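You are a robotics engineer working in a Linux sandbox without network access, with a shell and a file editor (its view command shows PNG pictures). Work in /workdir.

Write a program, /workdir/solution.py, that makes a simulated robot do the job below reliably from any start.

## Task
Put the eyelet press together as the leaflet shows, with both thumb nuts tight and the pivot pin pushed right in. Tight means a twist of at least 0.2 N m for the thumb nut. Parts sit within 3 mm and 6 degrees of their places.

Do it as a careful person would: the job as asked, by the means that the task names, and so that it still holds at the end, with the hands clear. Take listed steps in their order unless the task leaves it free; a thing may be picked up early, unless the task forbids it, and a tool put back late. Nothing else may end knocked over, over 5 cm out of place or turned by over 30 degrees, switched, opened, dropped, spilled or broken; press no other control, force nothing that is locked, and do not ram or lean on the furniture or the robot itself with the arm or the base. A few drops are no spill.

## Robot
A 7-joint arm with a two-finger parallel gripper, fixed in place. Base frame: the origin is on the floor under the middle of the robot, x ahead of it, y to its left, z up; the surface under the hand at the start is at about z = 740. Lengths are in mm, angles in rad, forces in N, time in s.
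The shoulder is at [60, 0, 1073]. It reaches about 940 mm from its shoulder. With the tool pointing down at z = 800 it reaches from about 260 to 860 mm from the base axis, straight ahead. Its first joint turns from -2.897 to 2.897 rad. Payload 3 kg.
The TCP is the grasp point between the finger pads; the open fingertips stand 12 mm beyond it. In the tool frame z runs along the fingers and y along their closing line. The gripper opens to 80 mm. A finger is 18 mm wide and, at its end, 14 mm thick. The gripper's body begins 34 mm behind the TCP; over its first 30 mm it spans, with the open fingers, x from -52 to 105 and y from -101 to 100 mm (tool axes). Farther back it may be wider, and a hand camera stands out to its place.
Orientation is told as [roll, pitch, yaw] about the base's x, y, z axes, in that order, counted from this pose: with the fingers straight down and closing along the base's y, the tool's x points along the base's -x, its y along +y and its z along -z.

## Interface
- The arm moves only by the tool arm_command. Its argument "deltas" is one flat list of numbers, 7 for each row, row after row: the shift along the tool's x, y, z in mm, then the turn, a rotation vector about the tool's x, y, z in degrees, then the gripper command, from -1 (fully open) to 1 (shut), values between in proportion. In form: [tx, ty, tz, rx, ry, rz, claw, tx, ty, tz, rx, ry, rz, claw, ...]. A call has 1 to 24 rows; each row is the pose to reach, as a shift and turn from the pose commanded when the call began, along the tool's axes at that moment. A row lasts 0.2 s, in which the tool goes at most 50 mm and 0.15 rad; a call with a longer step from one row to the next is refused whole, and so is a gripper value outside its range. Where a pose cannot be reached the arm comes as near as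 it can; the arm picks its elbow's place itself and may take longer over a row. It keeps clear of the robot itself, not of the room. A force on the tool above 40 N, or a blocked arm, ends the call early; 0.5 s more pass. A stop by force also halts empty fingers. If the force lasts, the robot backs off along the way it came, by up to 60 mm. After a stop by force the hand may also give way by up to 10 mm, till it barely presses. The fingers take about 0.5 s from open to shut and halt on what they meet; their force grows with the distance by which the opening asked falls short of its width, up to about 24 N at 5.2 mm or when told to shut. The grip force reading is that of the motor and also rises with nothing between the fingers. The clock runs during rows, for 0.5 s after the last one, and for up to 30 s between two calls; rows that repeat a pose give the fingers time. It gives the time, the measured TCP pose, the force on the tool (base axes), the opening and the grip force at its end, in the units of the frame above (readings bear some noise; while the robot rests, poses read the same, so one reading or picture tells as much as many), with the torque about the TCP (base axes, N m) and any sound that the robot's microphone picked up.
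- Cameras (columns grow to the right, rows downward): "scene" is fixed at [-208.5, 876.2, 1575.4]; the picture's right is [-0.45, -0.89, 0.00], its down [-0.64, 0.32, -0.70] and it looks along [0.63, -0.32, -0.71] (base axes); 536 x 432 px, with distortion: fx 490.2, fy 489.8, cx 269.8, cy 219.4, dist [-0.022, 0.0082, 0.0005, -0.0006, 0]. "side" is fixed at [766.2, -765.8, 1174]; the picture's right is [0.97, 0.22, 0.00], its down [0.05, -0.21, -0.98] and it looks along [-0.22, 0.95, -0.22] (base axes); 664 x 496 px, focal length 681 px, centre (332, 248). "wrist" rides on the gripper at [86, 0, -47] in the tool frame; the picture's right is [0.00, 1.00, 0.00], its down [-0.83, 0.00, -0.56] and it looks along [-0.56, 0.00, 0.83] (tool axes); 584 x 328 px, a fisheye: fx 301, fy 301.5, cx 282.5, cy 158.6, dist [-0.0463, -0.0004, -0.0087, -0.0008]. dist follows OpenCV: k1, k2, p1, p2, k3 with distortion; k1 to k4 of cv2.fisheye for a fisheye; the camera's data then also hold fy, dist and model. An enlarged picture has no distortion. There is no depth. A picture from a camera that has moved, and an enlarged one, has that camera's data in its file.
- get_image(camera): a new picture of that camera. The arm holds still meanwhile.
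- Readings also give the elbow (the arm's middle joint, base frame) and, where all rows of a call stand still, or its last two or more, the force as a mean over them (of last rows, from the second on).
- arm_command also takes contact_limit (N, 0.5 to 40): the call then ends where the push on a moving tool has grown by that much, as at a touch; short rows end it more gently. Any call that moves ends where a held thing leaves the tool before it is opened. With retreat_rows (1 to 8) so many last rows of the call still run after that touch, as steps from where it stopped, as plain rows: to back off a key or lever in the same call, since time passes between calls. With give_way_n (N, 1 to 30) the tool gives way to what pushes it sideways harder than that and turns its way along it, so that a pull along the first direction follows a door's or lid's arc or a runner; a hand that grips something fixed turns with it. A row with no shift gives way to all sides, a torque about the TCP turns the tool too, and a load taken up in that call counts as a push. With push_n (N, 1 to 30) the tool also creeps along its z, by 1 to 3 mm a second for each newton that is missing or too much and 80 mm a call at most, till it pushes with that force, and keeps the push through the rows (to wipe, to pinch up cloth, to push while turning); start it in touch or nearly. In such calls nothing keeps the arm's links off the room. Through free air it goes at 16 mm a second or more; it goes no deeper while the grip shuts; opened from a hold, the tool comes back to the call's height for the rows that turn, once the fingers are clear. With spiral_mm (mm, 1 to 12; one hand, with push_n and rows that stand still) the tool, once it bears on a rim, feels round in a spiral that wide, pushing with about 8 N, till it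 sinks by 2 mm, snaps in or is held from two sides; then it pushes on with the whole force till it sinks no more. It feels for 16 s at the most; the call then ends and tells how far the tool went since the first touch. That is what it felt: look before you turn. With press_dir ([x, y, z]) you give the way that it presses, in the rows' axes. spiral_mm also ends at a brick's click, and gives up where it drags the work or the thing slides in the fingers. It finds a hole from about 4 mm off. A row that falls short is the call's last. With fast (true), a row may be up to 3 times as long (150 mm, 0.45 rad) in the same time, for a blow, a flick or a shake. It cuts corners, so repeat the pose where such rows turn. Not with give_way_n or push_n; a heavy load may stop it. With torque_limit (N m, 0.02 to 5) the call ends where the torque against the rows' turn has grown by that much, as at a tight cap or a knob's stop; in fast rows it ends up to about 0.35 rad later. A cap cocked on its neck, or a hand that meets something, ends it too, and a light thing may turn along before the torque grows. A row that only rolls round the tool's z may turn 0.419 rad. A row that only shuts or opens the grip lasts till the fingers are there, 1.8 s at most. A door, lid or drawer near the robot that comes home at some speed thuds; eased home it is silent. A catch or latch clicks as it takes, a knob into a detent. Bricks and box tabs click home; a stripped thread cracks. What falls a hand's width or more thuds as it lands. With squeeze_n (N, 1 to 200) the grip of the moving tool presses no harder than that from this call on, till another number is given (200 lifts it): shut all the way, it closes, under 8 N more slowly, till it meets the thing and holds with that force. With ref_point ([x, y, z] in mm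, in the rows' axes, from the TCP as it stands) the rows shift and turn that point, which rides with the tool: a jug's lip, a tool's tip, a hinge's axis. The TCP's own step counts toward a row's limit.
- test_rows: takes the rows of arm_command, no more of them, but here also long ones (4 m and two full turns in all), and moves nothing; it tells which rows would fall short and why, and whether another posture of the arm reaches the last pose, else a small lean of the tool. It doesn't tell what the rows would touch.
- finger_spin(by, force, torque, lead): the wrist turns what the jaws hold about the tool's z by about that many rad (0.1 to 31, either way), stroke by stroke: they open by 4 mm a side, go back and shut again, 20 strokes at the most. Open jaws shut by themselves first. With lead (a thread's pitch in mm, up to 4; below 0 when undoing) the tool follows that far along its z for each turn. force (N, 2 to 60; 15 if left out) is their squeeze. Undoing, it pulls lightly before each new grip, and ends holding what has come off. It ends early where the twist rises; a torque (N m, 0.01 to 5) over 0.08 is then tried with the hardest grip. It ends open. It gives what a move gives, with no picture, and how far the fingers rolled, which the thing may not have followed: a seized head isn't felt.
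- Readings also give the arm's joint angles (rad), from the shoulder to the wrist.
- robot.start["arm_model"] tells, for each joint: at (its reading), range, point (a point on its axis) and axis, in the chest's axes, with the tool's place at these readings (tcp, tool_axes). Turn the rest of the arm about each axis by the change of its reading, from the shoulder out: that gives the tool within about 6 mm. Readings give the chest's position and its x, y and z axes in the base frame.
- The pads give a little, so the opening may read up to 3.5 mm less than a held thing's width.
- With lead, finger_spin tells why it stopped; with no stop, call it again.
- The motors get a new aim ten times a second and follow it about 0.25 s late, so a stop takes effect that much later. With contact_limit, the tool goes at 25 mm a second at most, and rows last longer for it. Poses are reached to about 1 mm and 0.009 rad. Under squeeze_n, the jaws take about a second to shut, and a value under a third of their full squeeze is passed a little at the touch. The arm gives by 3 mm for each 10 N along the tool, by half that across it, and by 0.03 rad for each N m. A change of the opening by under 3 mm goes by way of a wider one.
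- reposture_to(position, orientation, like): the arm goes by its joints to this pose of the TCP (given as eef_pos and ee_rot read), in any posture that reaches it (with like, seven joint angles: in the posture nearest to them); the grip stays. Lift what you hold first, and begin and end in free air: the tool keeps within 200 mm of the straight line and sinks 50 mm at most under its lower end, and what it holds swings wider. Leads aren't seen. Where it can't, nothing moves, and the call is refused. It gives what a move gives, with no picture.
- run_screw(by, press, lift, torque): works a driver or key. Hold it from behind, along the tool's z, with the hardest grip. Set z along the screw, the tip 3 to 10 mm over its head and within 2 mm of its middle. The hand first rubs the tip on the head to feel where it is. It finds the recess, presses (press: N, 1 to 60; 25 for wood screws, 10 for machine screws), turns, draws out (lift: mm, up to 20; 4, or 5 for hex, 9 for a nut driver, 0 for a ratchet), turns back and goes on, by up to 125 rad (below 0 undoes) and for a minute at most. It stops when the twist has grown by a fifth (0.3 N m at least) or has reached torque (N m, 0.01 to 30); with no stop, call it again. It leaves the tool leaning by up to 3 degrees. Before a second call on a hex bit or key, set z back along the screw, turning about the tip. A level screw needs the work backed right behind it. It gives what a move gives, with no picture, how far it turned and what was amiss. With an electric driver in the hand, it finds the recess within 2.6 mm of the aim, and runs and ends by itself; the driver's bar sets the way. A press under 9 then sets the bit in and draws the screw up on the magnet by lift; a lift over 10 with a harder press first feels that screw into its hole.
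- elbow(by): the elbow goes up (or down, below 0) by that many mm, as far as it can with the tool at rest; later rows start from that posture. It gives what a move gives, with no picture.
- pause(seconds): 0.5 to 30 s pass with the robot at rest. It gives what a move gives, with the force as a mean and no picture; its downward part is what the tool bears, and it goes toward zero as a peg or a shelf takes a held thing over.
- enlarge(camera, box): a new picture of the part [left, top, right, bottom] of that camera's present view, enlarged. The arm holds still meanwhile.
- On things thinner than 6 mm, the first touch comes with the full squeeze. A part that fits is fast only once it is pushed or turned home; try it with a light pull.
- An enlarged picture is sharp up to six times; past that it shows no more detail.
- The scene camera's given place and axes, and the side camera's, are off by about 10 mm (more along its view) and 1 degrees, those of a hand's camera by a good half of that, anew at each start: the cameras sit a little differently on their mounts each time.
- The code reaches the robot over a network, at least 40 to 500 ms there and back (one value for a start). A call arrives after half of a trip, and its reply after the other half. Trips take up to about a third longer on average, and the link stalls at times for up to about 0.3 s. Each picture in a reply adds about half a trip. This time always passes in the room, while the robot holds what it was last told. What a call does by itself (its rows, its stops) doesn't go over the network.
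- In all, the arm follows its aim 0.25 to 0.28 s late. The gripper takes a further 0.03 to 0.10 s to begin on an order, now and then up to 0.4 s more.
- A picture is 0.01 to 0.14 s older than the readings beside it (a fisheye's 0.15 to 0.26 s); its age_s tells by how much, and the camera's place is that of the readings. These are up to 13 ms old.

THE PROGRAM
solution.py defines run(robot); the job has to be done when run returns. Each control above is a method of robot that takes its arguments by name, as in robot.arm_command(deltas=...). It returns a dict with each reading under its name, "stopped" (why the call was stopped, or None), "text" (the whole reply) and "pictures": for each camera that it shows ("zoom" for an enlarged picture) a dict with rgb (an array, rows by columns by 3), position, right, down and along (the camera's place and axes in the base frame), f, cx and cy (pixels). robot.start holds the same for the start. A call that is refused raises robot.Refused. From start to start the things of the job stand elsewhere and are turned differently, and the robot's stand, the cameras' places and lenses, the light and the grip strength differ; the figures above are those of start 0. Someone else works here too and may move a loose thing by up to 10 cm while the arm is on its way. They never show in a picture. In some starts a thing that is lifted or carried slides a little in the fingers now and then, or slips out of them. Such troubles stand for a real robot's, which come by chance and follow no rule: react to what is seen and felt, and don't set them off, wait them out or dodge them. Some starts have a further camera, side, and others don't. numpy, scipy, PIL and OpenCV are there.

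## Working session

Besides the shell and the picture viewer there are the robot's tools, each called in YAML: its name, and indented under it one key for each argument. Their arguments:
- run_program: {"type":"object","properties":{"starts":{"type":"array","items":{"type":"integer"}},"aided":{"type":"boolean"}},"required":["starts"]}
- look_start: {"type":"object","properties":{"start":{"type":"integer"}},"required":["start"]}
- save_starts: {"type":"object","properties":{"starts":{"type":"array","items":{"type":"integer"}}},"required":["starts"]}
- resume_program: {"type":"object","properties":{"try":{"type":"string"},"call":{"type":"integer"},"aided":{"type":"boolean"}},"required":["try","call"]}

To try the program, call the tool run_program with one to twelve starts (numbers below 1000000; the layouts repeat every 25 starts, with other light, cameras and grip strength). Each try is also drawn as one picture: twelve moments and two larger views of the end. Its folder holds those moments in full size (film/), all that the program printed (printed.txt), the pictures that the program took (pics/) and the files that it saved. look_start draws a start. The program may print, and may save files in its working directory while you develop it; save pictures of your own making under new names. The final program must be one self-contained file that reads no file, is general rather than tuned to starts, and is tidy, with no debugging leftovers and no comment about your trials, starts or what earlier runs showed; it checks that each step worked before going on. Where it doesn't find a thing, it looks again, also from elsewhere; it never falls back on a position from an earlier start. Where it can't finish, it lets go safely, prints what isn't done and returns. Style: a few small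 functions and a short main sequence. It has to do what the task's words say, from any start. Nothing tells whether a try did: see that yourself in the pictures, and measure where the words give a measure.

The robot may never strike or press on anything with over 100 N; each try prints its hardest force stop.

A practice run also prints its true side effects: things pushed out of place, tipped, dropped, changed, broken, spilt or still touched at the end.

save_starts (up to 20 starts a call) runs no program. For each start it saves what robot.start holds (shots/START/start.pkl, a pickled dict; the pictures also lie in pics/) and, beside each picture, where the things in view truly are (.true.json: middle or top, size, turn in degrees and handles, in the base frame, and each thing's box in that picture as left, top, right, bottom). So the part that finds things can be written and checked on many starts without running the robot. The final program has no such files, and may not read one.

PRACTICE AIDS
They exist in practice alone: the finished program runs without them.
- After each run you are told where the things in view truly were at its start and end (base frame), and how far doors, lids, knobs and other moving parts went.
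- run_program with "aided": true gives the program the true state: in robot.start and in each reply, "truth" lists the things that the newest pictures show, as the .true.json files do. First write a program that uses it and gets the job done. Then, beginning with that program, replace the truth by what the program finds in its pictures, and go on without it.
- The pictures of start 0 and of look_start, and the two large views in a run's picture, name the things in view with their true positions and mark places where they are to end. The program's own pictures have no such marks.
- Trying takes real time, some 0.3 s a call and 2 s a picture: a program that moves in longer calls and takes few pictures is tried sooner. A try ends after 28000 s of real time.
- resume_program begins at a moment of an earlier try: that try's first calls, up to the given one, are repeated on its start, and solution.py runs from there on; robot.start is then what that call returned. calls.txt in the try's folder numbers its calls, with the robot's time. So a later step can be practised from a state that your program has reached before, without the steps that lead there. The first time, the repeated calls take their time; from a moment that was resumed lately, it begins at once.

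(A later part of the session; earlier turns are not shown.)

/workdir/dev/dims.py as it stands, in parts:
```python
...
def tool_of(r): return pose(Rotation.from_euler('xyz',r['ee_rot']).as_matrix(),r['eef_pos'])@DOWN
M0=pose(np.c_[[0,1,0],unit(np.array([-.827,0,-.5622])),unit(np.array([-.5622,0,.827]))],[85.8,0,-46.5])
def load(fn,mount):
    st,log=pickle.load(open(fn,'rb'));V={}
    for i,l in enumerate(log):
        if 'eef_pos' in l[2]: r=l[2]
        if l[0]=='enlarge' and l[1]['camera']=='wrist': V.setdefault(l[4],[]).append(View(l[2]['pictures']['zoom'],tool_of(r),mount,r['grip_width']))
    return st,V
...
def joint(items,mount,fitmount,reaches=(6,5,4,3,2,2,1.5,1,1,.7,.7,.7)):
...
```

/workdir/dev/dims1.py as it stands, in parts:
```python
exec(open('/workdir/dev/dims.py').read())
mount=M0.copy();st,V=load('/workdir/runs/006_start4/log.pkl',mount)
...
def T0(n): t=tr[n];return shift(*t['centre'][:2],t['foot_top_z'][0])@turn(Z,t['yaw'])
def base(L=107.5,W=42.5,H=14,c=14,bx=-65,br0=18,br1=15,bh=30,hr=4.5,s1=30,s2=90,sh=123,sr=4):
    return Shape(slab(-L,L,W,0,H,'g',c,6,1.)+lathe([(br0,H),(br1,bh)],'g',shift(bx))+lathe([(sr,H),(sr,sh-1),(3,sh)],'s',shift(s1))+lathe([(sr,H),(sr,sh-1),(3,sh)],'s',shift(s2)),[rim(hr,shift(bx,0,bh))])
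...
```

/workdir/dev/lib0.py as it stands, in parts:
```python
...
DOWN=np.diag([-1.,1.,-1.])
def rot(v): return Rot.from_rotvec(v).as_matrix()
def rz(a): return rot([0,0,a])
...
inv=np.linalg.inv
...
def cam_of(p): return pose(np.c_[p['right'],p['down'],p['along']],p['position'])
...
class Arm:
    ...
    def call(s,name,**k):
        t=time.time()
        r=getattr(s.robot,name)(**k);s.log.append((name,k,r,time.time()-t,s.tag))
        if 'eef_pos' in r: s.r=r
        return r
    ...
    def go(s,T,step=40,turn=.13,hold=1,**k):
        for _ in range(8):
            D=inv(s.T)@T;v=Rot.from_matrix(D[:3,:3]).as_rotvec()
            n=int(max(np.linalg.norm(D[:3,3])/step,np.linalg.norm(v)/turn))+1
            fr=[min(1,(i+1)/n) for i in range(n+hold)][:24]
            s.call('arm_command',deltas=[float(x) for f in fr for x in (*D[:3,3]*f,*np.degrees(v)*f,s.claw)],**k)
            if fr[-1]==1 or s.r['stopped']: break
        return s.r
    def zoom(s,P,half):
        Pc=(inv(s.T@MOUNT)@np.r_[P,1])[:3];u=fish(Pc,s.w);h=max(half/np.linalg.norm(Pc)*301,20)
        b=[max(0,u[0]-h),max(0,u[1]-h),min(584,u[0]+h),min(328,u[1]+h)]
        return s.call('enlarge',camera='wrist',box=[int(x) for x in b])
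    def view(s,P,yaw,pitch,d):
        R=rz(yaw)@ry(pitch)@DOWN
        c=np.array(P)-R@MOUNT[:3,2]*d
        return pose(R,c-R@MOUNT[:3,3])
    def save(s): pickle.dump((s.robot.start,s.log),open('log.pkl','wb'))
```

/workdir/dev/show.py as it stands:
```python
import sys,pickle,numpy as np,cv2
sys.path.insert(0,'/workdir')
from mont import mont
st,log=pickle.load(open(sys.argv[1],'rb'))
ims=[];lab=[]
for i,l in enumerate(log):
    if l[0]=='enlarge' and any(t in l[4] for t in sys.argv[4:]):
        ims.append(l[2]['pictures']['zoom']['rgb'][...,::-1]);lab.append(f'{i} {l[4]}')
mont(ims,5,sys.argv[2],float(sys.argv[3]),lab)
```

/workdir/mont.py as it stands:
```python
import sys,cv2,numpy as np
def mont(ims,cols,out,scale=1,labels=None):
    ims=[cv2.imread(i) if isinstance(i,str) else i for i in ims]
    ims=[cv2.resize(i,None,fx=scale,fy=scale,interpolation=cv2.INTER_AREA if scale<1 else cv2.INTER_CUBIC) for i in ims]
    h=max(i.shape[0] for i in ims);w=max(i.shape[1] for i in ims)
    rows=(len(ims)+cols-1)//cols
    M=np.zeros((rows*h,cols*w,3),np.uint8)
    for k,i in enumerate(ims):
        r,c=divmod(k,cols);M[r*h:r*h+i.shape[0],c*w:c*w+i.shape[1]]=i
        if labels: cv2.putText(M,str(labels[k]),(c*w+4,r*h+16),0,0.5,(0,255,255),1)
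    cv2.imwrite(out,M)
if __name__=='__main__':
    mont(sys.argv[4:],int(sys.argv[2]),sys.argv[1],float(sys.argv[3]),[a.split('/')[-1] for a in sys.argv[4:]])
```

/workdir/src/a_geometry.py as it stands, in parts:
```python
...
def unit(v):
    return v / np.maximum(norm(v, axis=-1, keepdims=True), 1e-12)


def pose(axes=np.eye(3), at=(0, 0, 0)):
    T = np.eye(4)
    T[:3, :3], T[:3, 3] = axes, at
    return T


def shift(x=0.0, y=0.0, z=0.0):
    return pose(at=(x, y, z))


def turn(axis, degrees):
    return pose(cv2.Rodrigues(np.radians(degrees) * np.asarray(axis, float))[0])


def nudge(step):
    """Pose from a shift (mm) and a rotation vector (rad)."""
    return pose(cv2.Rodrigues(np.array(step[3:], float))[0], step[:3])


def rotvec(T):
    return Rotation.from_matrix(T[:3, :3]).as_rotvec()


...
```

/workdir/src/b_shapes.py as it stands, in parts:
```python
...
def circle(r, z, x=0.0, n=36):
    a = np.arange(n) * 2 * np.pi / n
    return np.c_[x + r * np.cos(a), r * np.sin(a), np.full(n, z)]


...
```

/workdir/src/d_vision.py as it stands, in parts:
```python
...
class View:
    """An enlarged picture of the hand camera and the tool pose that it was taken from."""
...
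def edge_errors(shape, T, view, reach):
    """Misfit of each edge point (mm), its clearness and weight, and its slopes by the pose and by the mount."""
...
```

View /workdir/m.png

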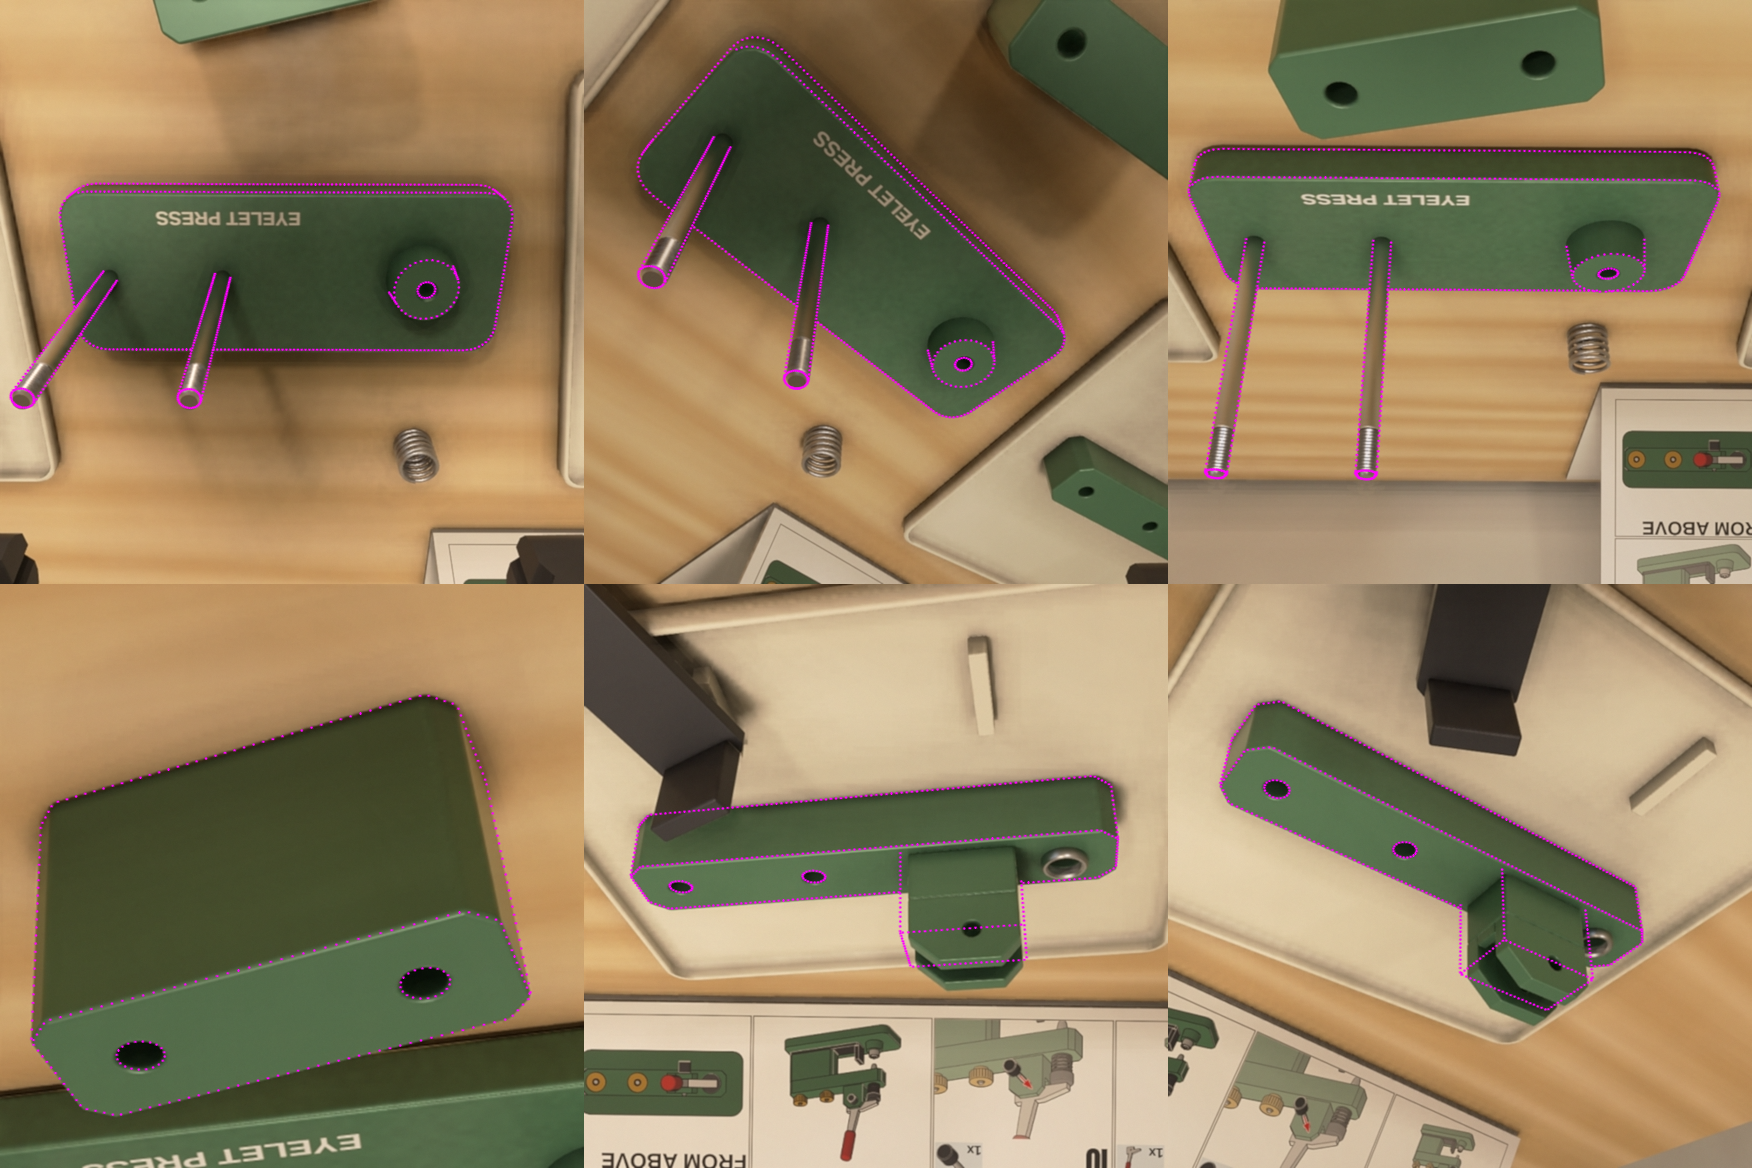

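```bash
cd /workdir; cat > dev/dims2.py <<'E'
exec(open('/workdir/dev/dims1.py').read().split('flat=')[0])
st,log=pickle.load(open('/workdir/runs/006_start4/log.pkl','rb'))
am=st['arm_model']
def fk(q):
    T=np.eye(4)
    for a,p,d in zip(am['axis'],am['point'],np.array(q)-am['at']):
        T=T@shift(*p)@turn(unit(np.array(a)),np.degrees(d))@inv(shift(*p))
    return shift(0,0,1073)@T@pose(np.array(am['tool_axes']).T,am['tcp'])
src={}
for i,l in enumerate(log):
    if l[0]=='enlarge':
        p=l[2]['pictures']['zoom'];r=log[i-1][2]
        src.setdefault(l[4],[]).append((tool_of(r),pose(np.c_[p['right'],p['down'],p['along']],p['position'])@inv(M0),fk(r['joint angles'])))
flat=[10,10,10,1e-5,1e-5,1]
for k in range(3):
  for off in ((0,.5) if k==0 else (0,)):
    mount[:]=np.load('/workdir/dev/mount4.npy')
    for n in V:
        for v,s in zip(V[n],src[n]): v.tool=s[k];v.centre+=off
    items=[dict(make=base,dims={'L': 107.22, 'W': 42.29, 'H': 15.9, 'c': 13.86, 'bx': -65.6, 'br0': 16.83, 'br1': 15.16, 'bh': 32.55, 'hr': 4.14, 's1': 31.35, 's2': 86.56, 'sh': 122.56, 'sr': 3.88},T=T0('press base'),views=V['press base'],sig=flat),dict(make=column,dims={'L': 44.32, 'W': 16.77, 'H': 54.75, 'c': 5.07, 'h1': -27.54, 'h2': 27.38, 'hr': 4.51},T=T0('column block'),views=V['column block'],sig=flat)]
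    print('--- source',k,off);joint(items,mount,True,(2,1.5,1,1,1))
    for n in V:
        for v in V[n]: v.centre-=off
E
python3 dev/dims2.py | cut -c1-250
```

```text
--- source 0 0
base [648.11  10.12 739.14] [  0.    -0.   -89.95] {'L': 107.13, 'W': 42.23, 'H': 16.91, 'c': 13.94, 'bx': -65.5, 'br0': 16.81, 'br1': 15.13, 'bh': 33.59, 'hr': 4.14, 's1': 31.28, 's2': 86.47, 'sh': 122.5, 'sr': 3.86}
   med err [0.38 0.23 0.1  0.12 0.11 0.37 0.22 0.18 0.18 0.11]
column [516.66   6.57 739.44] [ -0.    -0.   -77.96] {'L': 44.25, 'W': 16.79, 'H': 54.59, 'c': 5.07, 'h1': -27.5, 'h2': 27.35, 'hr': 4.49}
   med err [0.17 0.13 0.11 0.11 0.14]
mount [ 2.89 -6.24 -0.32] [ 0.    0.11 -0.37]
--- source 0 0.5
base [648.1   10.11 739.28] [  0.    -0.   -89.98] {'L': 106.97, 'W': 42.16, 'H': 16.85, 'c': 13.9, 'bx': -65.42, 'br0': 16.78, 'br1': 15.12, 'bh': 33.46, 'hr': 4.13, 's1': 31.22, 's2': 86.34, 'sh': 122.25, 'sr': 3.86}
   med err [0.36 0.22 0.1  0.14 0.11 0.37 0.22 0.16 0.21 0.1 ]
column [516.66   6.67 739.73] [ -0.     0.   -77.94] {'L': 44.15, 'W': 16.81, 'H': 54.46, 'c': 5.11, 'h1': -27.46, 'h2': 27.34, 'hr': 4.47}
   med err [0.21 0.07 0.12 0.1  0.22]
mount [ 3.07 -6.29  0.07] [-0.05  0.12 -0.36]
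--- source 1 0
base [647.57  10.4  739.14] [ -0.    -0.   -90.01] {'L': 106.43, 'W': 41.93, 'H': 16.74, 'c': 13.81, 'bx': -65.0, 'br0': 16.35, 'br1': 15.02, 'bh': 33.38, 'hr': 4.15, 's1': 31.03, 's2': 85.78, 'sh': 121.83, 'sr': 3.84}
   med err [0.34 0.16 0.08 0.1  0.08 0.21 0.17 0.14 0.07 0.1 ]
column [516.54   6.56 738.16] [ -0.  -0. -78.] {'L': 44.04, 'W': 16.77, 'H': 54.5, 'c': 5.07, 'h1': -27.39, 'h2': 27.24, 'hr': 4.35}
   med err [0.08 0.08 0.11 0.09 0.2 ]
mount [ 2.92 -6.28  1.96] [ 0.07  0.08 -0.31]
--- source 2 0
base [648.3   10.12 739.05] [ -0.    0.  -90.2] {'L': 108.25, 'W': 42.38, 'H': 17.66, 'c': 14.27, 'bx': -66.13, 'br0': 17.11, 'br1': 15.23, 'bh': 34.44, 'hr': 4.4, 's1': 31.64, 's2': 87.33, 'sh': 123.59, 'sr': 3.91}
   med err [0.66 0.26 0.28 0.27 0.18 0.72 0.15 0.28 0.34 0.16]
column [517.29   6.16 740.58] [  0.    -0.   -78.17] {'L': 44.58, 'W': 16.92, 'H': 55.12, 'c': 5.2, 'h1': -27.77, 'h2': 27.54, 'hr': 4.48}
   med err [0.47 0.18 0.09 0.53 0.12]
mount [ 3.16 -6.13 -3.34] [-0.08 -0.   -0.19]
```

```bash
cd /workdir; cat dev/lib0.py > solution.py; cat >> solution.py <<'E'
def run(robot):
    a=Arm(robot);f=open('out.txt','w')
    tr={t['name']:t for t in robot.start['truth'][::-1]}
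    rng=np.random.default_rng(0)
    def ext(cam,P,half):
        p=robot.start['pictures'][cam];c=(inv(cam_of(p))@np.r_[P,1]);u=c[:2]/c[2]*p['f']+[p['cx'],p['cy']];h=half/c[2]*p['f']
        H,W=p['rgb'].shape[:2]
        try: a.call('enlarge',camera=cam,box=[int(x) for x in (max(0,u[0]-h),max(0,u[1]-h),min(W,u[0]+h),min(H,u[1]+h))])
        except Exception as e: print(e,file=f)
    try:
        B=np.array(tr['press base']['centre']);B[2]=790
        for k,(yaw,pitch,d) in enumerate([(0,10,260),(-90,10,260),(-90,34,260),(0,34,260),(45,0,280),(90,-10,300),(135,10,260),(135,10,420),(30,0,450)]):
            T=a.view(B,np.radians(yaw),np.radians(pitch),d)
            r=a.go(T);a.tag='early';print('T',np.round(T[:3,3],1),file=f)
            print(r['eef_pos'],r['ee_rot'],r['joint angles'],file=f)
            if k<4: r=a.zoom(B,110);print('   ',r['pictures']['zoom']['position'],file=f)
            for _ in range(2):
                r=a.call('pause',seconds=.5);print(r['eef_pos'],r['ee_rot'],r['joint angles'],file=f)
            a.tag='press base'
            r=a.zoom(B,110);print('   ',r['pictures']['zoom']['position'],file=f)
            if k==0:
                a.tag='small'
                for _ in range(6):
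                    r=a.go(T);print('again',r['eef_pos'],r['ee_rot'],file=f);a.zoom(B,110)
        a.go(pose(DOWN,[560,-100,900]));a.tag='hand'
        for cam in ('scene','side'): ext(cam,[560,-100,950],130);ext(cam,[560,-100,905],60)
        for c in (-1,0,0.5,1):
            a.claw=c;a.go(a.T,hold=3);a.tag='fingers';print(c,a.r['grip_width'],file=f)
            a.call('enlarge',camera='wrist',box=[80,128,480,328] if c<0 else [180,128,380,328])
        a.claw=-1
        a.go(pose(rz(np.pi/2)@DOWN,[560,-100,900]));a.tag='hand'
        for cam in ('scene','side'): ext(cam,[560,-100,950],130);ext(cam,[560,-100,905],60)
        for n,h,dx,dz in [('press head',45,-45,10),('press lever',40,-12,-45)]:
            B=np.array(tr[n]['centre'])+rz(np.radians(tr[n]['yaw']))@[dx,0,dz];a.tag=n
            a.go(pose(DOWN,[560,-50,1000]))
            for yaw,pitch,d in [(-80,0,300),(-30,25,260),(0,-35,380),(45,-25,350),(90,0,300),(90,34,230)]:
                T=a.view(B,np.radians(yaw),np.radians(pitch),d)
                if T[2,3]<910: T=a.view(B,np.radians(yaw),np.radians(pitch),d+40)
                r=a.go(T,hold=4)
                r=a.zoom(B,h)
    finally: a.save()
E
```

```text
(no output)
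```

run_program:
  starts: [4]
  aided: true

```text
start 4: the program ran to its end; ended at 135 s after 97 calls; force stops 0; side effects: none; picture: runs/007_start4/film.png
truly, at the start (base frame, mm): press base middle [648.0, 10.0, 801.0], turned -90.0 degrees; lower die middle [509.0, -317.0, 754.0], turned -147.0 degrees; edge gauge middle [529.0, 186.0, 767.0], turned -147.0 degrees; column block middle [517.0, 7.0, 767.0], turned -78.0 degrees; press head middle [650.0, 279.0, 780.0], turned -81.0 degrees; return spring middle [763.0, 85.0, 751.0], turned -7.0 degrees; press ram middle [655.0, -391.0, 749.0], turned 54.0 degrees; press lever middle [738.0, -270.0, 809.0], turned -90.0 degrees; pivot pin middle [665.0, -271.0, 752.0], turned -90.0 degrees; thumb nut middle [634.0, -208.0, 752.0], turned -8.0 degrees; thumb nut middle [469.0, -368.0, 748.0], turned -56.0 degrees
truly, at the end (base frame, mm): press base middle [648.0, 10.0, 801.0], turned -90.0 degrees; lower die middle [509.0, -317.0, 754.0], turned -147.0 degrees; edge gauge middle [529.0, 186.0, 767.0], turned -147.0 degrees; column block middle [517.0, 7.0, 767.0], turned -78.0 degrees; press head middle [650.0, 279.0, 780.0], turned -81.0 degrees; return spring middle [763.0, 85.0, 751.0], turned -7.0 degrees; press ram middle [655.0, -391.0, 749.0], turned 54.0 degrees; press lever middle [738.0, -270.0, 809.0], turned -90.0 degrees; pivot pin middle [665.0, -271.0, 752.0], turned -90.0 degrees; thumb nut middle [634.0, -208.0, 752.0], turned -8.0 degrees; thumb nut middle [469.0, -368.0, 748.0], turned -56.0 degrees; narrow cream tray middle [663.0, -235.0, 762.0], turned -90.0 degrees
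```

```bash
cd /workdir; head -36 runs/007_start4/out.txt; python3 dev/show.py runs/007_start4/log.pkl m.png 0.58 hand fingers head lever
```

```text
T [617.8  10.  966.4]
[617.1, 9.0, 965.5] [0.002, 0.174, -0.002] [0.284, 0.25, -0.283, 2.005, 0.082, 1.072, -0.042]
    [ 540.2    9.  1025.9]
[616.7, 8.7, 965.4] [0.002, 0.174, -0.002] [0.283, 0.248, -0.283, 2.007, 0.082, 1.072, -0.04]
[616.7, 8.7, 965.4] [0.002, 0.174, -0.002] [0.283, 0.248, -0.283, 2.007, 0.082, 1.072, -0.04]
    [ 540.1    9.1 1026. ]
again [617.8, 10.8, 966.3] [0.002, 0.174, -0.002]
again [617.9, 10.7, 966.4] [0.002, 0.175, 0.007]
again [618.3, 9.9, 966.3] [-0.005, 0.169, -0.004]
again [618.5, 9.8, 967.2] [-0.002, 0.182, -0.002]
again [617.0, 10.0, 966.5] [0.002, 0.174, -0.002]
again [618.3, 9.6, 966.2] [0.002, 0.175, 0.007]
T [648.   40.2 966.4]
[647.0, 40.9, 966.7] [-0.002, 0.171, -1.576] [0.391, 0.258, -0.377, 2.035, 0.344, 0.89, 1.381]
    [ 647.3  117.6 1027.2]
[647.1, 40.9, 966.8] [-0.002, 0.171, -1.574] [0.391, 0.258, -0.377, 2.035, 0.344, 0.892, 1.379]
[647.1, 40.9, 966.8] [-0.002, 0.171, -1.574] [0.391, 0.258, -0.377, 2.035, 0.344, 0.892, 1.379]
    [ 647.3  117.6 1027.3]
T [648.  -34.2 963.5]
[649.3, -33.0, 963.0] [0.007, 0.596, -1.562] [0.143, 0.354, -0.387, 1.93, 0.782, 1.18, 0.911]
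    [ 648.3   11.9 1049.3]
[649.3, -32.9, 963.0] [0.005, 0.595, -1.564] [0.145, 0.354, -0.387, 1.93, 0.782, 1.178, 0.913]
[649.3, -32.9, 963.0] [0.005, 0.595, -1.564] [0.145, 0.354, -0.387, 1.93, 0.782, 1.178, 0.913]
    [ 648.3   12.  1049.4]
T [692.2  10.  963.5]
[692.4, 9.2, 963.7] [0.0, 0.598, -0.003] [0.131, 0.822, -0.197, 1.086, 0.122, 1.845, -0.049]
    [ 648.     9.7 1050.6]
[692.4, 9.0, 963.7] [0.0, 0.598, -0.005] [0.131, 0.822, -0.197, 1.086, 0.124, 1.845, -0.047]
[692.4, 9.0, 963.7] [0.0, 0.598, -0.005] [0.131, 0.822, -0.197, 1.086, 0.124, 1.845, -0.047]
    [ 648.     9.7 1050.6]
T [597.4 -40.6 975.1]
[597.8, -41.6, 975.3] [-0.002, -0.002, 0.785] [0.084, 0.094, -0.162, 2.217, 0.019, 0.829, -0.876]
[597.7, -41.4, 975.1] [-0.002, 0.0, 0.785] [0.086, 0.094, -0.162, 2.217, 0.019, 0.829, -0.876]
[597.7, -41.4, 975.1] [-0.002, 0.0, 0.785] [0.086, 0.094, -0.162, 2.217, 0.019, 0.829, -0.876]
    [ 536.6 -101.8 1021.8]
T [ 648.  -106.6  974.1]
```

View /workdir/m.png

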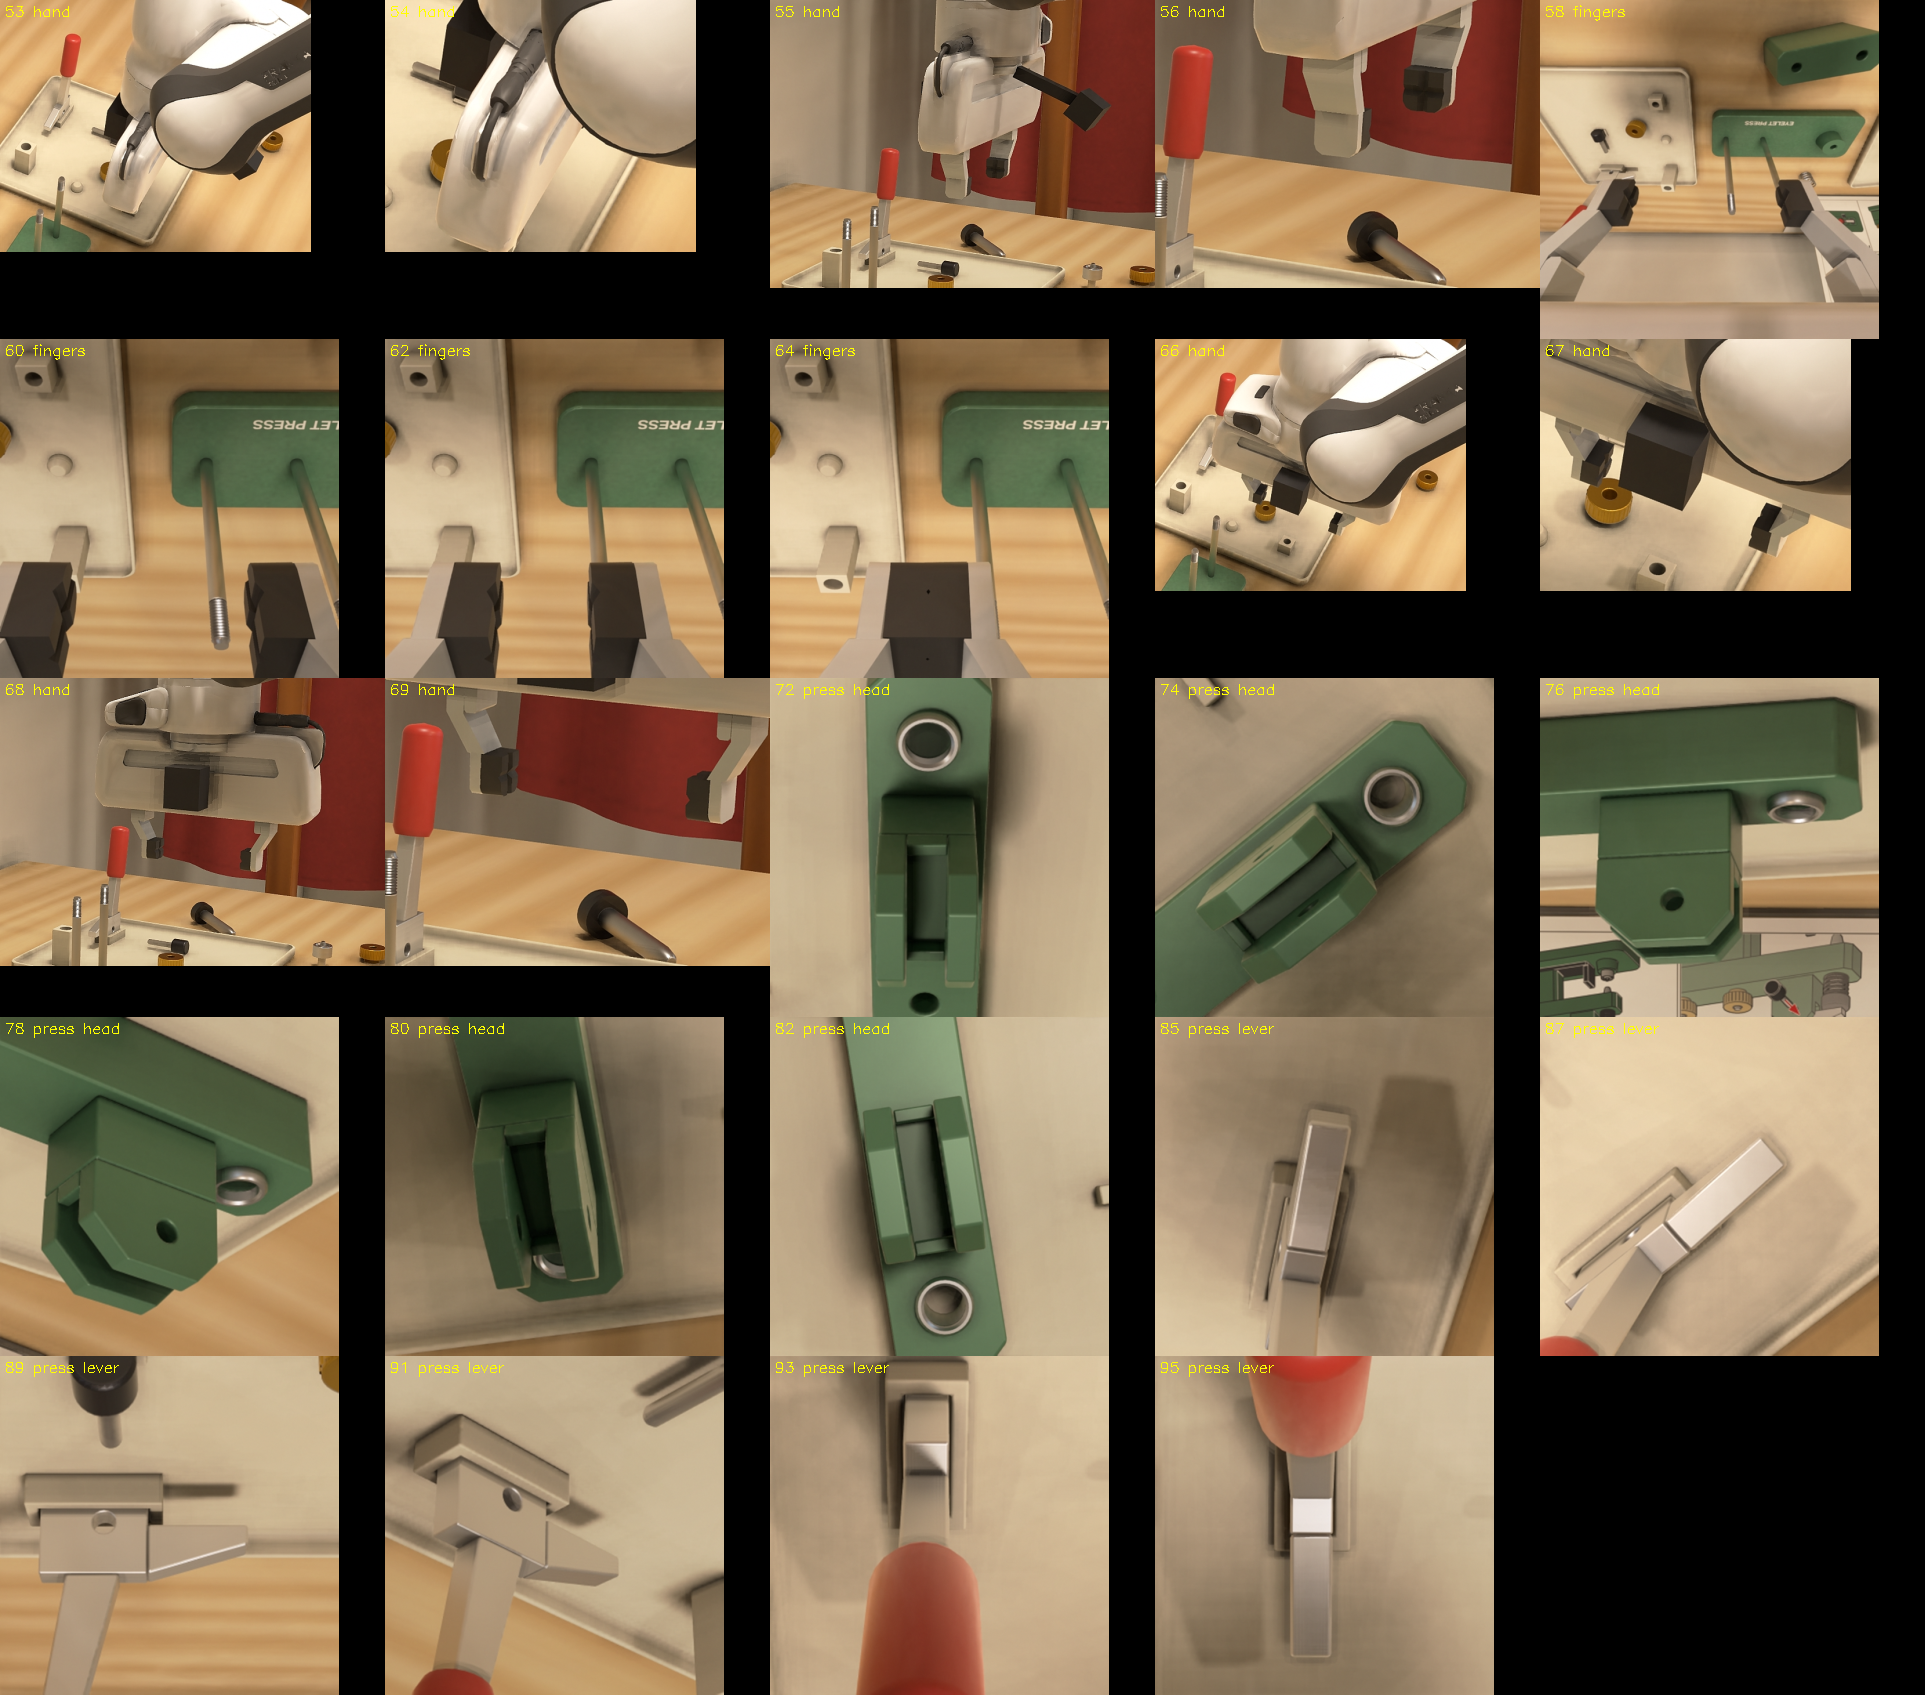

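```bash
cd /workdir; cat dev/lib0.py > solution.py; cat >> solution.py <<'E'
def run(robot):
    a=Arm(robot)
    try:
        a.go(pose(DOWN,[620,-30,950]))
        for ax in (None,0,1,2,3,4,5):
            a.tag=str(ax)
            for sg in ([1]*12+[-1]*12 if ax is not None else [0]*5):
                d=[0.]*6+[-1]
                if ax is not None: d[ax]=sg*(0.25 if ax<3 else 0.1)
                a.call('arm_command',deltas=d)
    finally: a.save()
E
cat > dev/plot.py <<'E'
import numpy as np,cv2
def plot(series,out,W=1500,h=150):
    im=np.full((h*len(series),W,3),255,np.uint8)
    for k,(name,ys) in enumerate(series):
        lo=min(np.min(y) for y in ys);hi=max(np.max(y) for y in ys)+1e-9
        for y,c in zip(ys,[(0,0,220),(200,0,0),(0,150,0)]):
            p=np.c_[np.linspace(10,W-10,len(y)),k*h+h-8-(np.array(y)-lo)/(hi-lo)*(h-16)].astype(np.int32)
            cv2.polylines(im,[p],False,c)
            for q in p: cv2.circle(im,tuple(int(x) for x in q),2,c,-1)
        cv2.putText(im,f'{name} {lo:.2f}..{hi:.2f}',(5,k*h+15),0,.5,(0,0,0));cv2.line(im,(0,k*h),(W,k*h),(0,0,0))
    cv2.imwrite(out,im)
E
```

```text
(no output)
```

run_program:
  starts: [4]
  aided: true

```text
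start 4: the program ran to its end; ended at 153 s after 151 calls; force stops 0; side effects: none; picture: runs/008_start4/film.png
truly, at the start (base frame, mm): press base middle [648.0, 10.0, 801.0], turned -90.0 degrees; lower die middle [509.0, -317.0, 754.0], turned -147.0 degrees; edge gauge middle [529.0, 186.0, 767.0], turned -147.0 degrees; column block middle [517.0, 7.0, 767.0], turned -78.0 degrees; press head middle [650.0, 279.0, 780.0], turned -81.0 degrees; return spring middle [763.0, 85.0, 751.0], turned -7.0 degrees; press ram middle [655.0, -391.0, 749.0], turned 54.0 degrees; press lever middle [738.0, -270.0, 809.0], turned -90.0 degrees; pivot pin middle [665.0, -271.0, 752.0], turned -90.0 degrees; thumb nut middle [634.0, -208.0, 752.0], turned -8.0 degrees; thumb nut middle [469.0, -368.0, 748.0], turned -56.0 degrees
truly, at the end (base frame, mm): press base middle [648.0, 10.0, 801.0], turned -90.0 degrees; lower die middle [509.0, -317.0, 754.0], turned -147.0 degrees; edge gauge middle [529.0, 186.0, 767.0], turned -147.0 degrees; column block middle [517.0, 7.0, 767.0], turned -78.0 degrees; press head middle [650.0, 279.0, 780.0], turned -81.0 degrees; return spring middle [763.0, 85.0, 751.0], turned -7.0 degrees; press ram middle [655.0, -391.0, 749.0], turned 54.0 degrees; press lever middle [738.0, -270.0, 809.0], turned -90.0 degrees; pivot pin middle [665.0, -271.0, 752.0], turned -90.0 degrees; thumb nut middle [634.0, -208.0, 752.0], turned -8.0 degrees; thumb nut middle [469.0, -368.0, 748.0], turned -56.0 degrees; narrow cream tray middle [663.0, -235.0, 762.0], turned -90.0 degrees; wide cream tray middle [650.0, 279.0, 746.0], turned -81.0 degrees
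```

```bash
cd /workdir; python3 - <<'E'
import sys; sys.path.insert(0,'dev')
from lib0 import *
from plot import plot
st,log=pickle.load(open('/workdir/runs/008_start4/log.pkl','rb'))
T0=pose(DOWN,[620,-30,950]);C=T0.copy();A=[];B=[]
v=lambda T:np.r_[(inv(T0)@T)[:3,3],np.degrees(Rot.from_matrix((inv(T0)@T)[:3,:3]).as_rotvec())]
for l in log[1:]:
    d=np.array(l[1]['deltas']);C=C@pose(rot(np.radians(d[3:6])),d[:3]);A.append(v(C));B.append(v(tool_of(l[2])))
A=np.array(A);B=np.array(B)
plot([(n,[A[:,k],B[:,k]]) for k,n in enumerate('x y z rx ry rz'.split())],'m.png')
print(np.mean([l[3] for l in log]),np.std([l[2]['wrist_force'] for l in log],0),np.std([l[2]['wrist_torque'] for l in log],0))
E
```

```text
0.6594658056894939 [0.50505929 0.47154639 0.51139243] [0.02111356 0.02134635 0.01967164]
```

View /workdir/m.png

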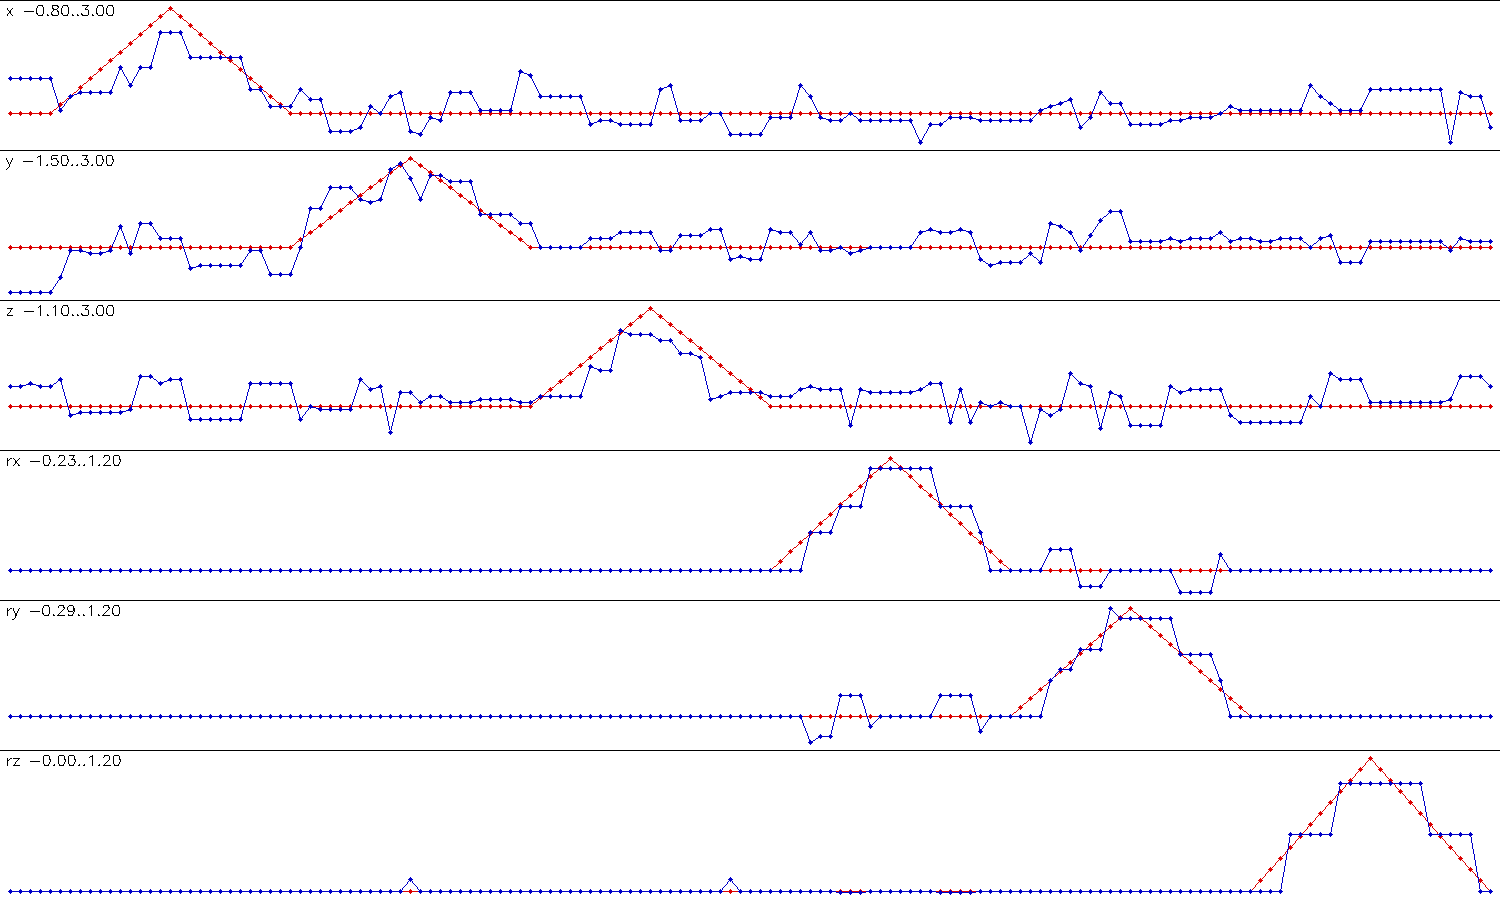

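```bash
cd /workdir; python3 - <<'E'
s=open('dev/dims.py').read()
s=s.replace("View(l[2]['pictures']['zoom'],tool_of(r),mount,r['grip_width'])","View(p:=l[2]['pictures']['zoom'],pose(Rotation.from_matrix(np.c_[p['right'],p['down'],p['along']]).as_matrix(),p['position'])@inv(M0),mount,r['grip_width'])")
open('dev/dims.py','w').write(s)
E
cat > dev/dims3.py <<'E'
exec(open('/workdir/dev/dims1.py').read().split('flat=')[0])
st,log=pickle.load(open('/workdir/runs/007_start4/log.pkl','rb'))
E=[]
for fn in ('006','007'):
  st,log=pickle.load(open(f'/workdir/runs/{fn}_start4/log.pkl','rb'))
  for i,l in enumerate(log):
    if 'eef_pos' in l[2]: r=l[2]
    if l[0]=='enlarge' and l[1]['camera']=='wrist':
        p=l[2]['pictures']['zoom'];D=inv(tool_of(r))@pose(np.c_[p['right'],p['down'],p['along']],p['position'])@inv(M0)
        E.append(np.r_[D[:3,3],np.degrees(rotvec(D)),fn=='007' and l[4]=='press base'])
E=np.array(E);print(E.mean(0),E.std(0),E[E[:,6]>0].std(0))
_,V2=load('/workdir/runs/007_start4/log.pkl',mount)
for k in V2: V[k]=V.get(k,[])+V2[k]
flat=[10,10,1e-3,1e-5,1e-5,1]
mount[:]=np.load('/workdir/dev/mount4.npy')
items=[dict(make=base,dims={'L': 107.22, 'W': 42.29, 'H': 15.9, 'c': 13.86, 'bx': -65.6, 'br0': 16.83, 'br1': 15.16, 'bh': 32.55, 'hr': 4.14, 's1': 31.35, 's2': 86.56, 'sh': 122.56, 'sr': 3.88},T=T0('press base'),views=V['press base'],sig=flat),dict(make=column,dims={'L': 44.32, 'W': 16.77, 'H': 54.75, 'c': 5.07, 'h1': -27.54, 'h2': 27.38, 'hr': 4.51},T=T0('column block'),views=V['column block'],sig=flat)]
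for fs in (1,0.995,0.995,0.995):
    for n in V:
        for v in V[n]: v.f*=fs
    joint(items,mount,True,(2,1.5,1,1))
E
python3 dev/dims3.py | cut -c1-250
```

```text
[ 0.09  0.27 -0.11  0.02  0.03 -0.    0.1 ] [0.4  0.35 0.21 0.07 0.06 0.06 0.3 ] [0.3  0.32 0.17 0.06 0.05 0.02 0.  ]
base [647.55  10.41 740.  ] [ -0.    -0.   -89.99] {'L': 107.18, 'W': 42.23, 'H': 15.85, 'c': 13.9, 'bx': -65.43, 'br0': 16.75, 'br1': 15.12, 'bh': 32.65, 'hr': 4.17, 's1': 31.34, 's2': 86.44, 'sh': 121.37, 'sr': 3.87}
   med err [0.35 0.17 0.1  0.1  0.15 0.2  0.19 0.12 0.07 0.22 0.16 0.15 0.08 0.09 0.18 0.17 0.23 0.13 0.15]
column [516.55   6.6  740.  ] [ -0.    -0.   -77.99] {'L': 44.36, 'W': 16.86, 'H': 53.1, 'c': 5.14, 'h1': -27.57, 'h2': 27.42, 'hr': 4.38}
   med err [0.07 0.12 0.16 0.19 0.17]
mount [ 2.86 -6.71 -0.15] [-0.03  0.09 -0.33]
base [647.55  10.44 740.  ] [ -0.    -0.   -89.99] {'L': 107.69, 'W': 42.45, 'H': 15.75, 'c': 13.96, 'bx': -65.72, 'br0': 16.84, 'br1': 15.19, 'bh': 32.6, 'hr': 4.19, 's1': 31.5, 's2': 86.82, 'sh': 121.58, 'sr': 3.89}
   med err [0.37 0.18 0.09 0.11 0.16 0.22 0.2  0.13 0.07 0.2  0.15 0.16 0.08 0.08 0.17 0.18 0.21 0.11 0.17]
column [516.54   6.63 740.  ] [ -0.  -0. -78.] {'L': 44.56, 'W': 16.93, 'H': 53.25, 'c': 5.14, 'h1': -27.68, 'h2': 27.56, 'hr': 4.39}
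   med err [0.08 0.13 0.18 0.17 0.16]
mount [ 2.86 -6.77 -0.05] [-0.04  0.1  -0.33]
base [647.54  10.48 740.  ] [ -0.    -0.01 -90.  ] {'L': 108.24, 'W': 42.69, 'H': 15.62, 'c': 14.03, 'bx': -66.02, 'br0': 16.92, 'br1': 15.26, 'bh': 32.55, 'hr': 4.21, 's1': 31.68, 's2': 87.22, 'sh': 121.81, 'sr': 3.9}
   med err [0.38 0.19 0.09 0.11 0.19 0.23 0.2  0.13 0.07 0.18 0.16 0.17 0.07 0.08 0.17 0.18 0.2  0.1  0.17]
column [516.54   6.65 740.  ] [ -0.    -0.   -77.99] {'L': 44.77, 'W': 16.98, 'H': 53.44, 'c': 5.14, 'h1': -27.81, 'h2': 27.69, 'hr': 4.42}
   med err [0.06 0.15 0.2  0.16 0.16]
mount [ 2.86 -6.85 -0.04] [-0.05  0.1  -0.32]
base [647.54  10.53 740.  ] [ -0.    -0.01 -90.01] {'L': 108.76, 'W': 42.92, 'H': 15.48, 'c': 14.05, 'bx': -66.29, 'br0': 17.0, 'br1': 15.34, 'bh': 32.5, 'hr': 4.24, 's1': 31.88, 's2': 87.65, 'sh': 122.06, 'sr': 3.92}
   med err [0.39 0.21 0.1  0.12 0.2  0.25 0.21 0.14 0.07 0.15 0.17 0.17 0.08 0.07 0.19 0.18 0.18 0.1  0.18]
column [516.53   6.68 740.  ] [ -0.    -0.   -77.99] {'L': 44.99, 'W': 17.05, 'H': 53.62, 'c': 5.17, 'h1': -27.93, 'h2': 27.82, 'hr': 4.45}
   med err [0.06 0.17 0.23 0.16 0.17]
mount [ 2.86 -6.91 -0.01] [-0.05  0.1  -0.32]
```

```bash
cd /workdir; cat > dev/dims4.py <<'E'
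exec(open('/workdir/dev/dims1.py').read().split('flat=')[0])
_,V=load('/workdir/runs/007_start4/log.pkl',mount)
st,log=pickle.load(open('/workdir/runs/007_start4/log.pkl','rb'));EE={}
for l in log:
    if 'eef_pos' in l[2]: r=l[2]
    if l[0]=='enlarge': EE.setdefault(l[4],[]).append(tool_of(r))
flat=[10,10,1e-3,1e-5,1e-5,1]
mount[:]=np.load('/workdir/dev/mount4.npy')
items=[dict(make=base,dims={'L': 107.22, 'W': 42.29, 'H': 15.9, 'c': 13.86, 'bx': -65.6, 'br0': 16.83, 'br1': 15.16, 'bh': 32.55, 'hr': 4.14, 's1': 31.35, 's2': 86.56, 'sh': 122.56, 'sr': 3.88},T=T0('press base'),views=V['press base'],sig=flat)]
joint(items,mount,True,(2,1.5,1,1,1,1));it=items[0];S=base(**it['dims'])
def off(v):
    m=v.mount;v.mount=m.copy()
    for _ in range(4):
        e,c,w,J=edge_errors(S,it['T'],v,1.5);A=J[:,[6,7,8,11]];x=np.zeros(4)
        for _ in range(4): ww=c*w/(1+((e-A@x)/.4)**2)**2;x=np.linalg.solve(A.T@(A*ww[:,None]),A.T@(ww*e))
        v.mount=v.mount@nudge([*x[:3],0,0,x[3]])
    D=inv(m)@v.mount;v.mount=m
    return np.r_[D[:3,3],np.degrees(rotvec(D))[2],np.median(abs(e[c>.3]))]
for tag in ('press base','early','small'):
    print(tag)
    for v,e in zip(V[tag],EE[tag]):
        a=off(v);t=v.tool;v.tool=e;b=off(v);v.tool=t;print(a,b)
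np.save('/workdir/dev/mount4.npy',mount)
E
python3 dev/dims4.py | cut -c1-250
```

```text
base [647.55  10.49 740.  ] [ -0.    -0.   -89.97] {'L': 107.87, 'W': 42.56, 'H': 15.44, 'c': 13.91, 'bx': -65.8, 'br0': 17.03, 'br1': 15.21, 'bh': 32.64, 'hr': 4.16, 's1': 31.64, 's2': 86.94, 'sh': 121.84, 'sr': 3.89}
   med err [0.19 0.15 0.09 0.06 0.14 0.19 0.15 0.12 0.13]
mount [ 2.83 -6.77 -2.16] [-0.04  0.1  -0.36]
press base
[ 0.17  0.01  0.24 -0.02  0.15] [ 0.32 -0.55  0.22 -0.07  0.15]
[-0.16 -0.29  0.7  -0.02  0.13] [-0.25 -0.25  0.58 -0.03  0.13]
[0.02 0.01 0.38 0.03 0.07] [-0.61  0.51  0.56 -0.02  0.06]
[ 0.1   0.04  0.4  -0.    0.06] [ 0.25  0.13  0.24 -0.07  0.05]
[0.11 0.12 0.12 0.02 0.14] [ 0.51 -0.08 -0.06  0.02  0.15]
[ 0.02 -0.19 -0.35 -0.02  0.18] [0.66 0.13 0.13 0.02 0.19]
[ 0.14 -0.35  0.57 -0.01  0.11] [0.37 0.42 0.7  0.05 0.13]
[-0.03  0.07 -0.52 -0.04  0.1 ] [ 0.46  0.28 -0.18 -0.04  0.1 ]
[-0.04 -0.04 -0.01  0.1   0.14] [ 0.01 -0.89  0.31  0.08  0.15]
early
[ 0.5   0.12  0.57 -0.03  0.16] [ 0.32 -0.89  0.6  -0.08  0.18]
[-0.2  -0.43  0.3   0.02  0.13] [-0.16 -0.38  0.2  -0.09  0.12]
[ 0.18 -0.05  0.23  0.04  0.08] [-0.74  0.59  0.53  0.03  0.06]
[ 0.19  0.08  0.45 -0.05  0.05] [ 0.24  0.14  0.28 -0.03  0.05]
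small
[-0.15 -0.14  0.34 -0.02  0.15] [ 0.07 -0.46  0.26 -0.08  0.16]
[ 0.19 -0.15  0.36 -0.03  0.16] [ 0.17 -0.36  0.35 -0.05  0.15]
[ 0.02 -0.26  0.35 -0.02  0.13] [ 0.13 -0.59  0.1  -0.14  0.15]
[ 0.07 -0.02  0.42 -0.04  0.16] [ 0.24 -0.36  0.16 -0.05  0.17]
[ 0.35 -0.17  0.35 -0.02  0.15] [ 0.52 -0.5   0.33 -0.06  0.16]
[ 0.11 -0.07  0.44 -0.03  0.16] [ 0.49 -0.23  0.19 -0.06  0.16]
```

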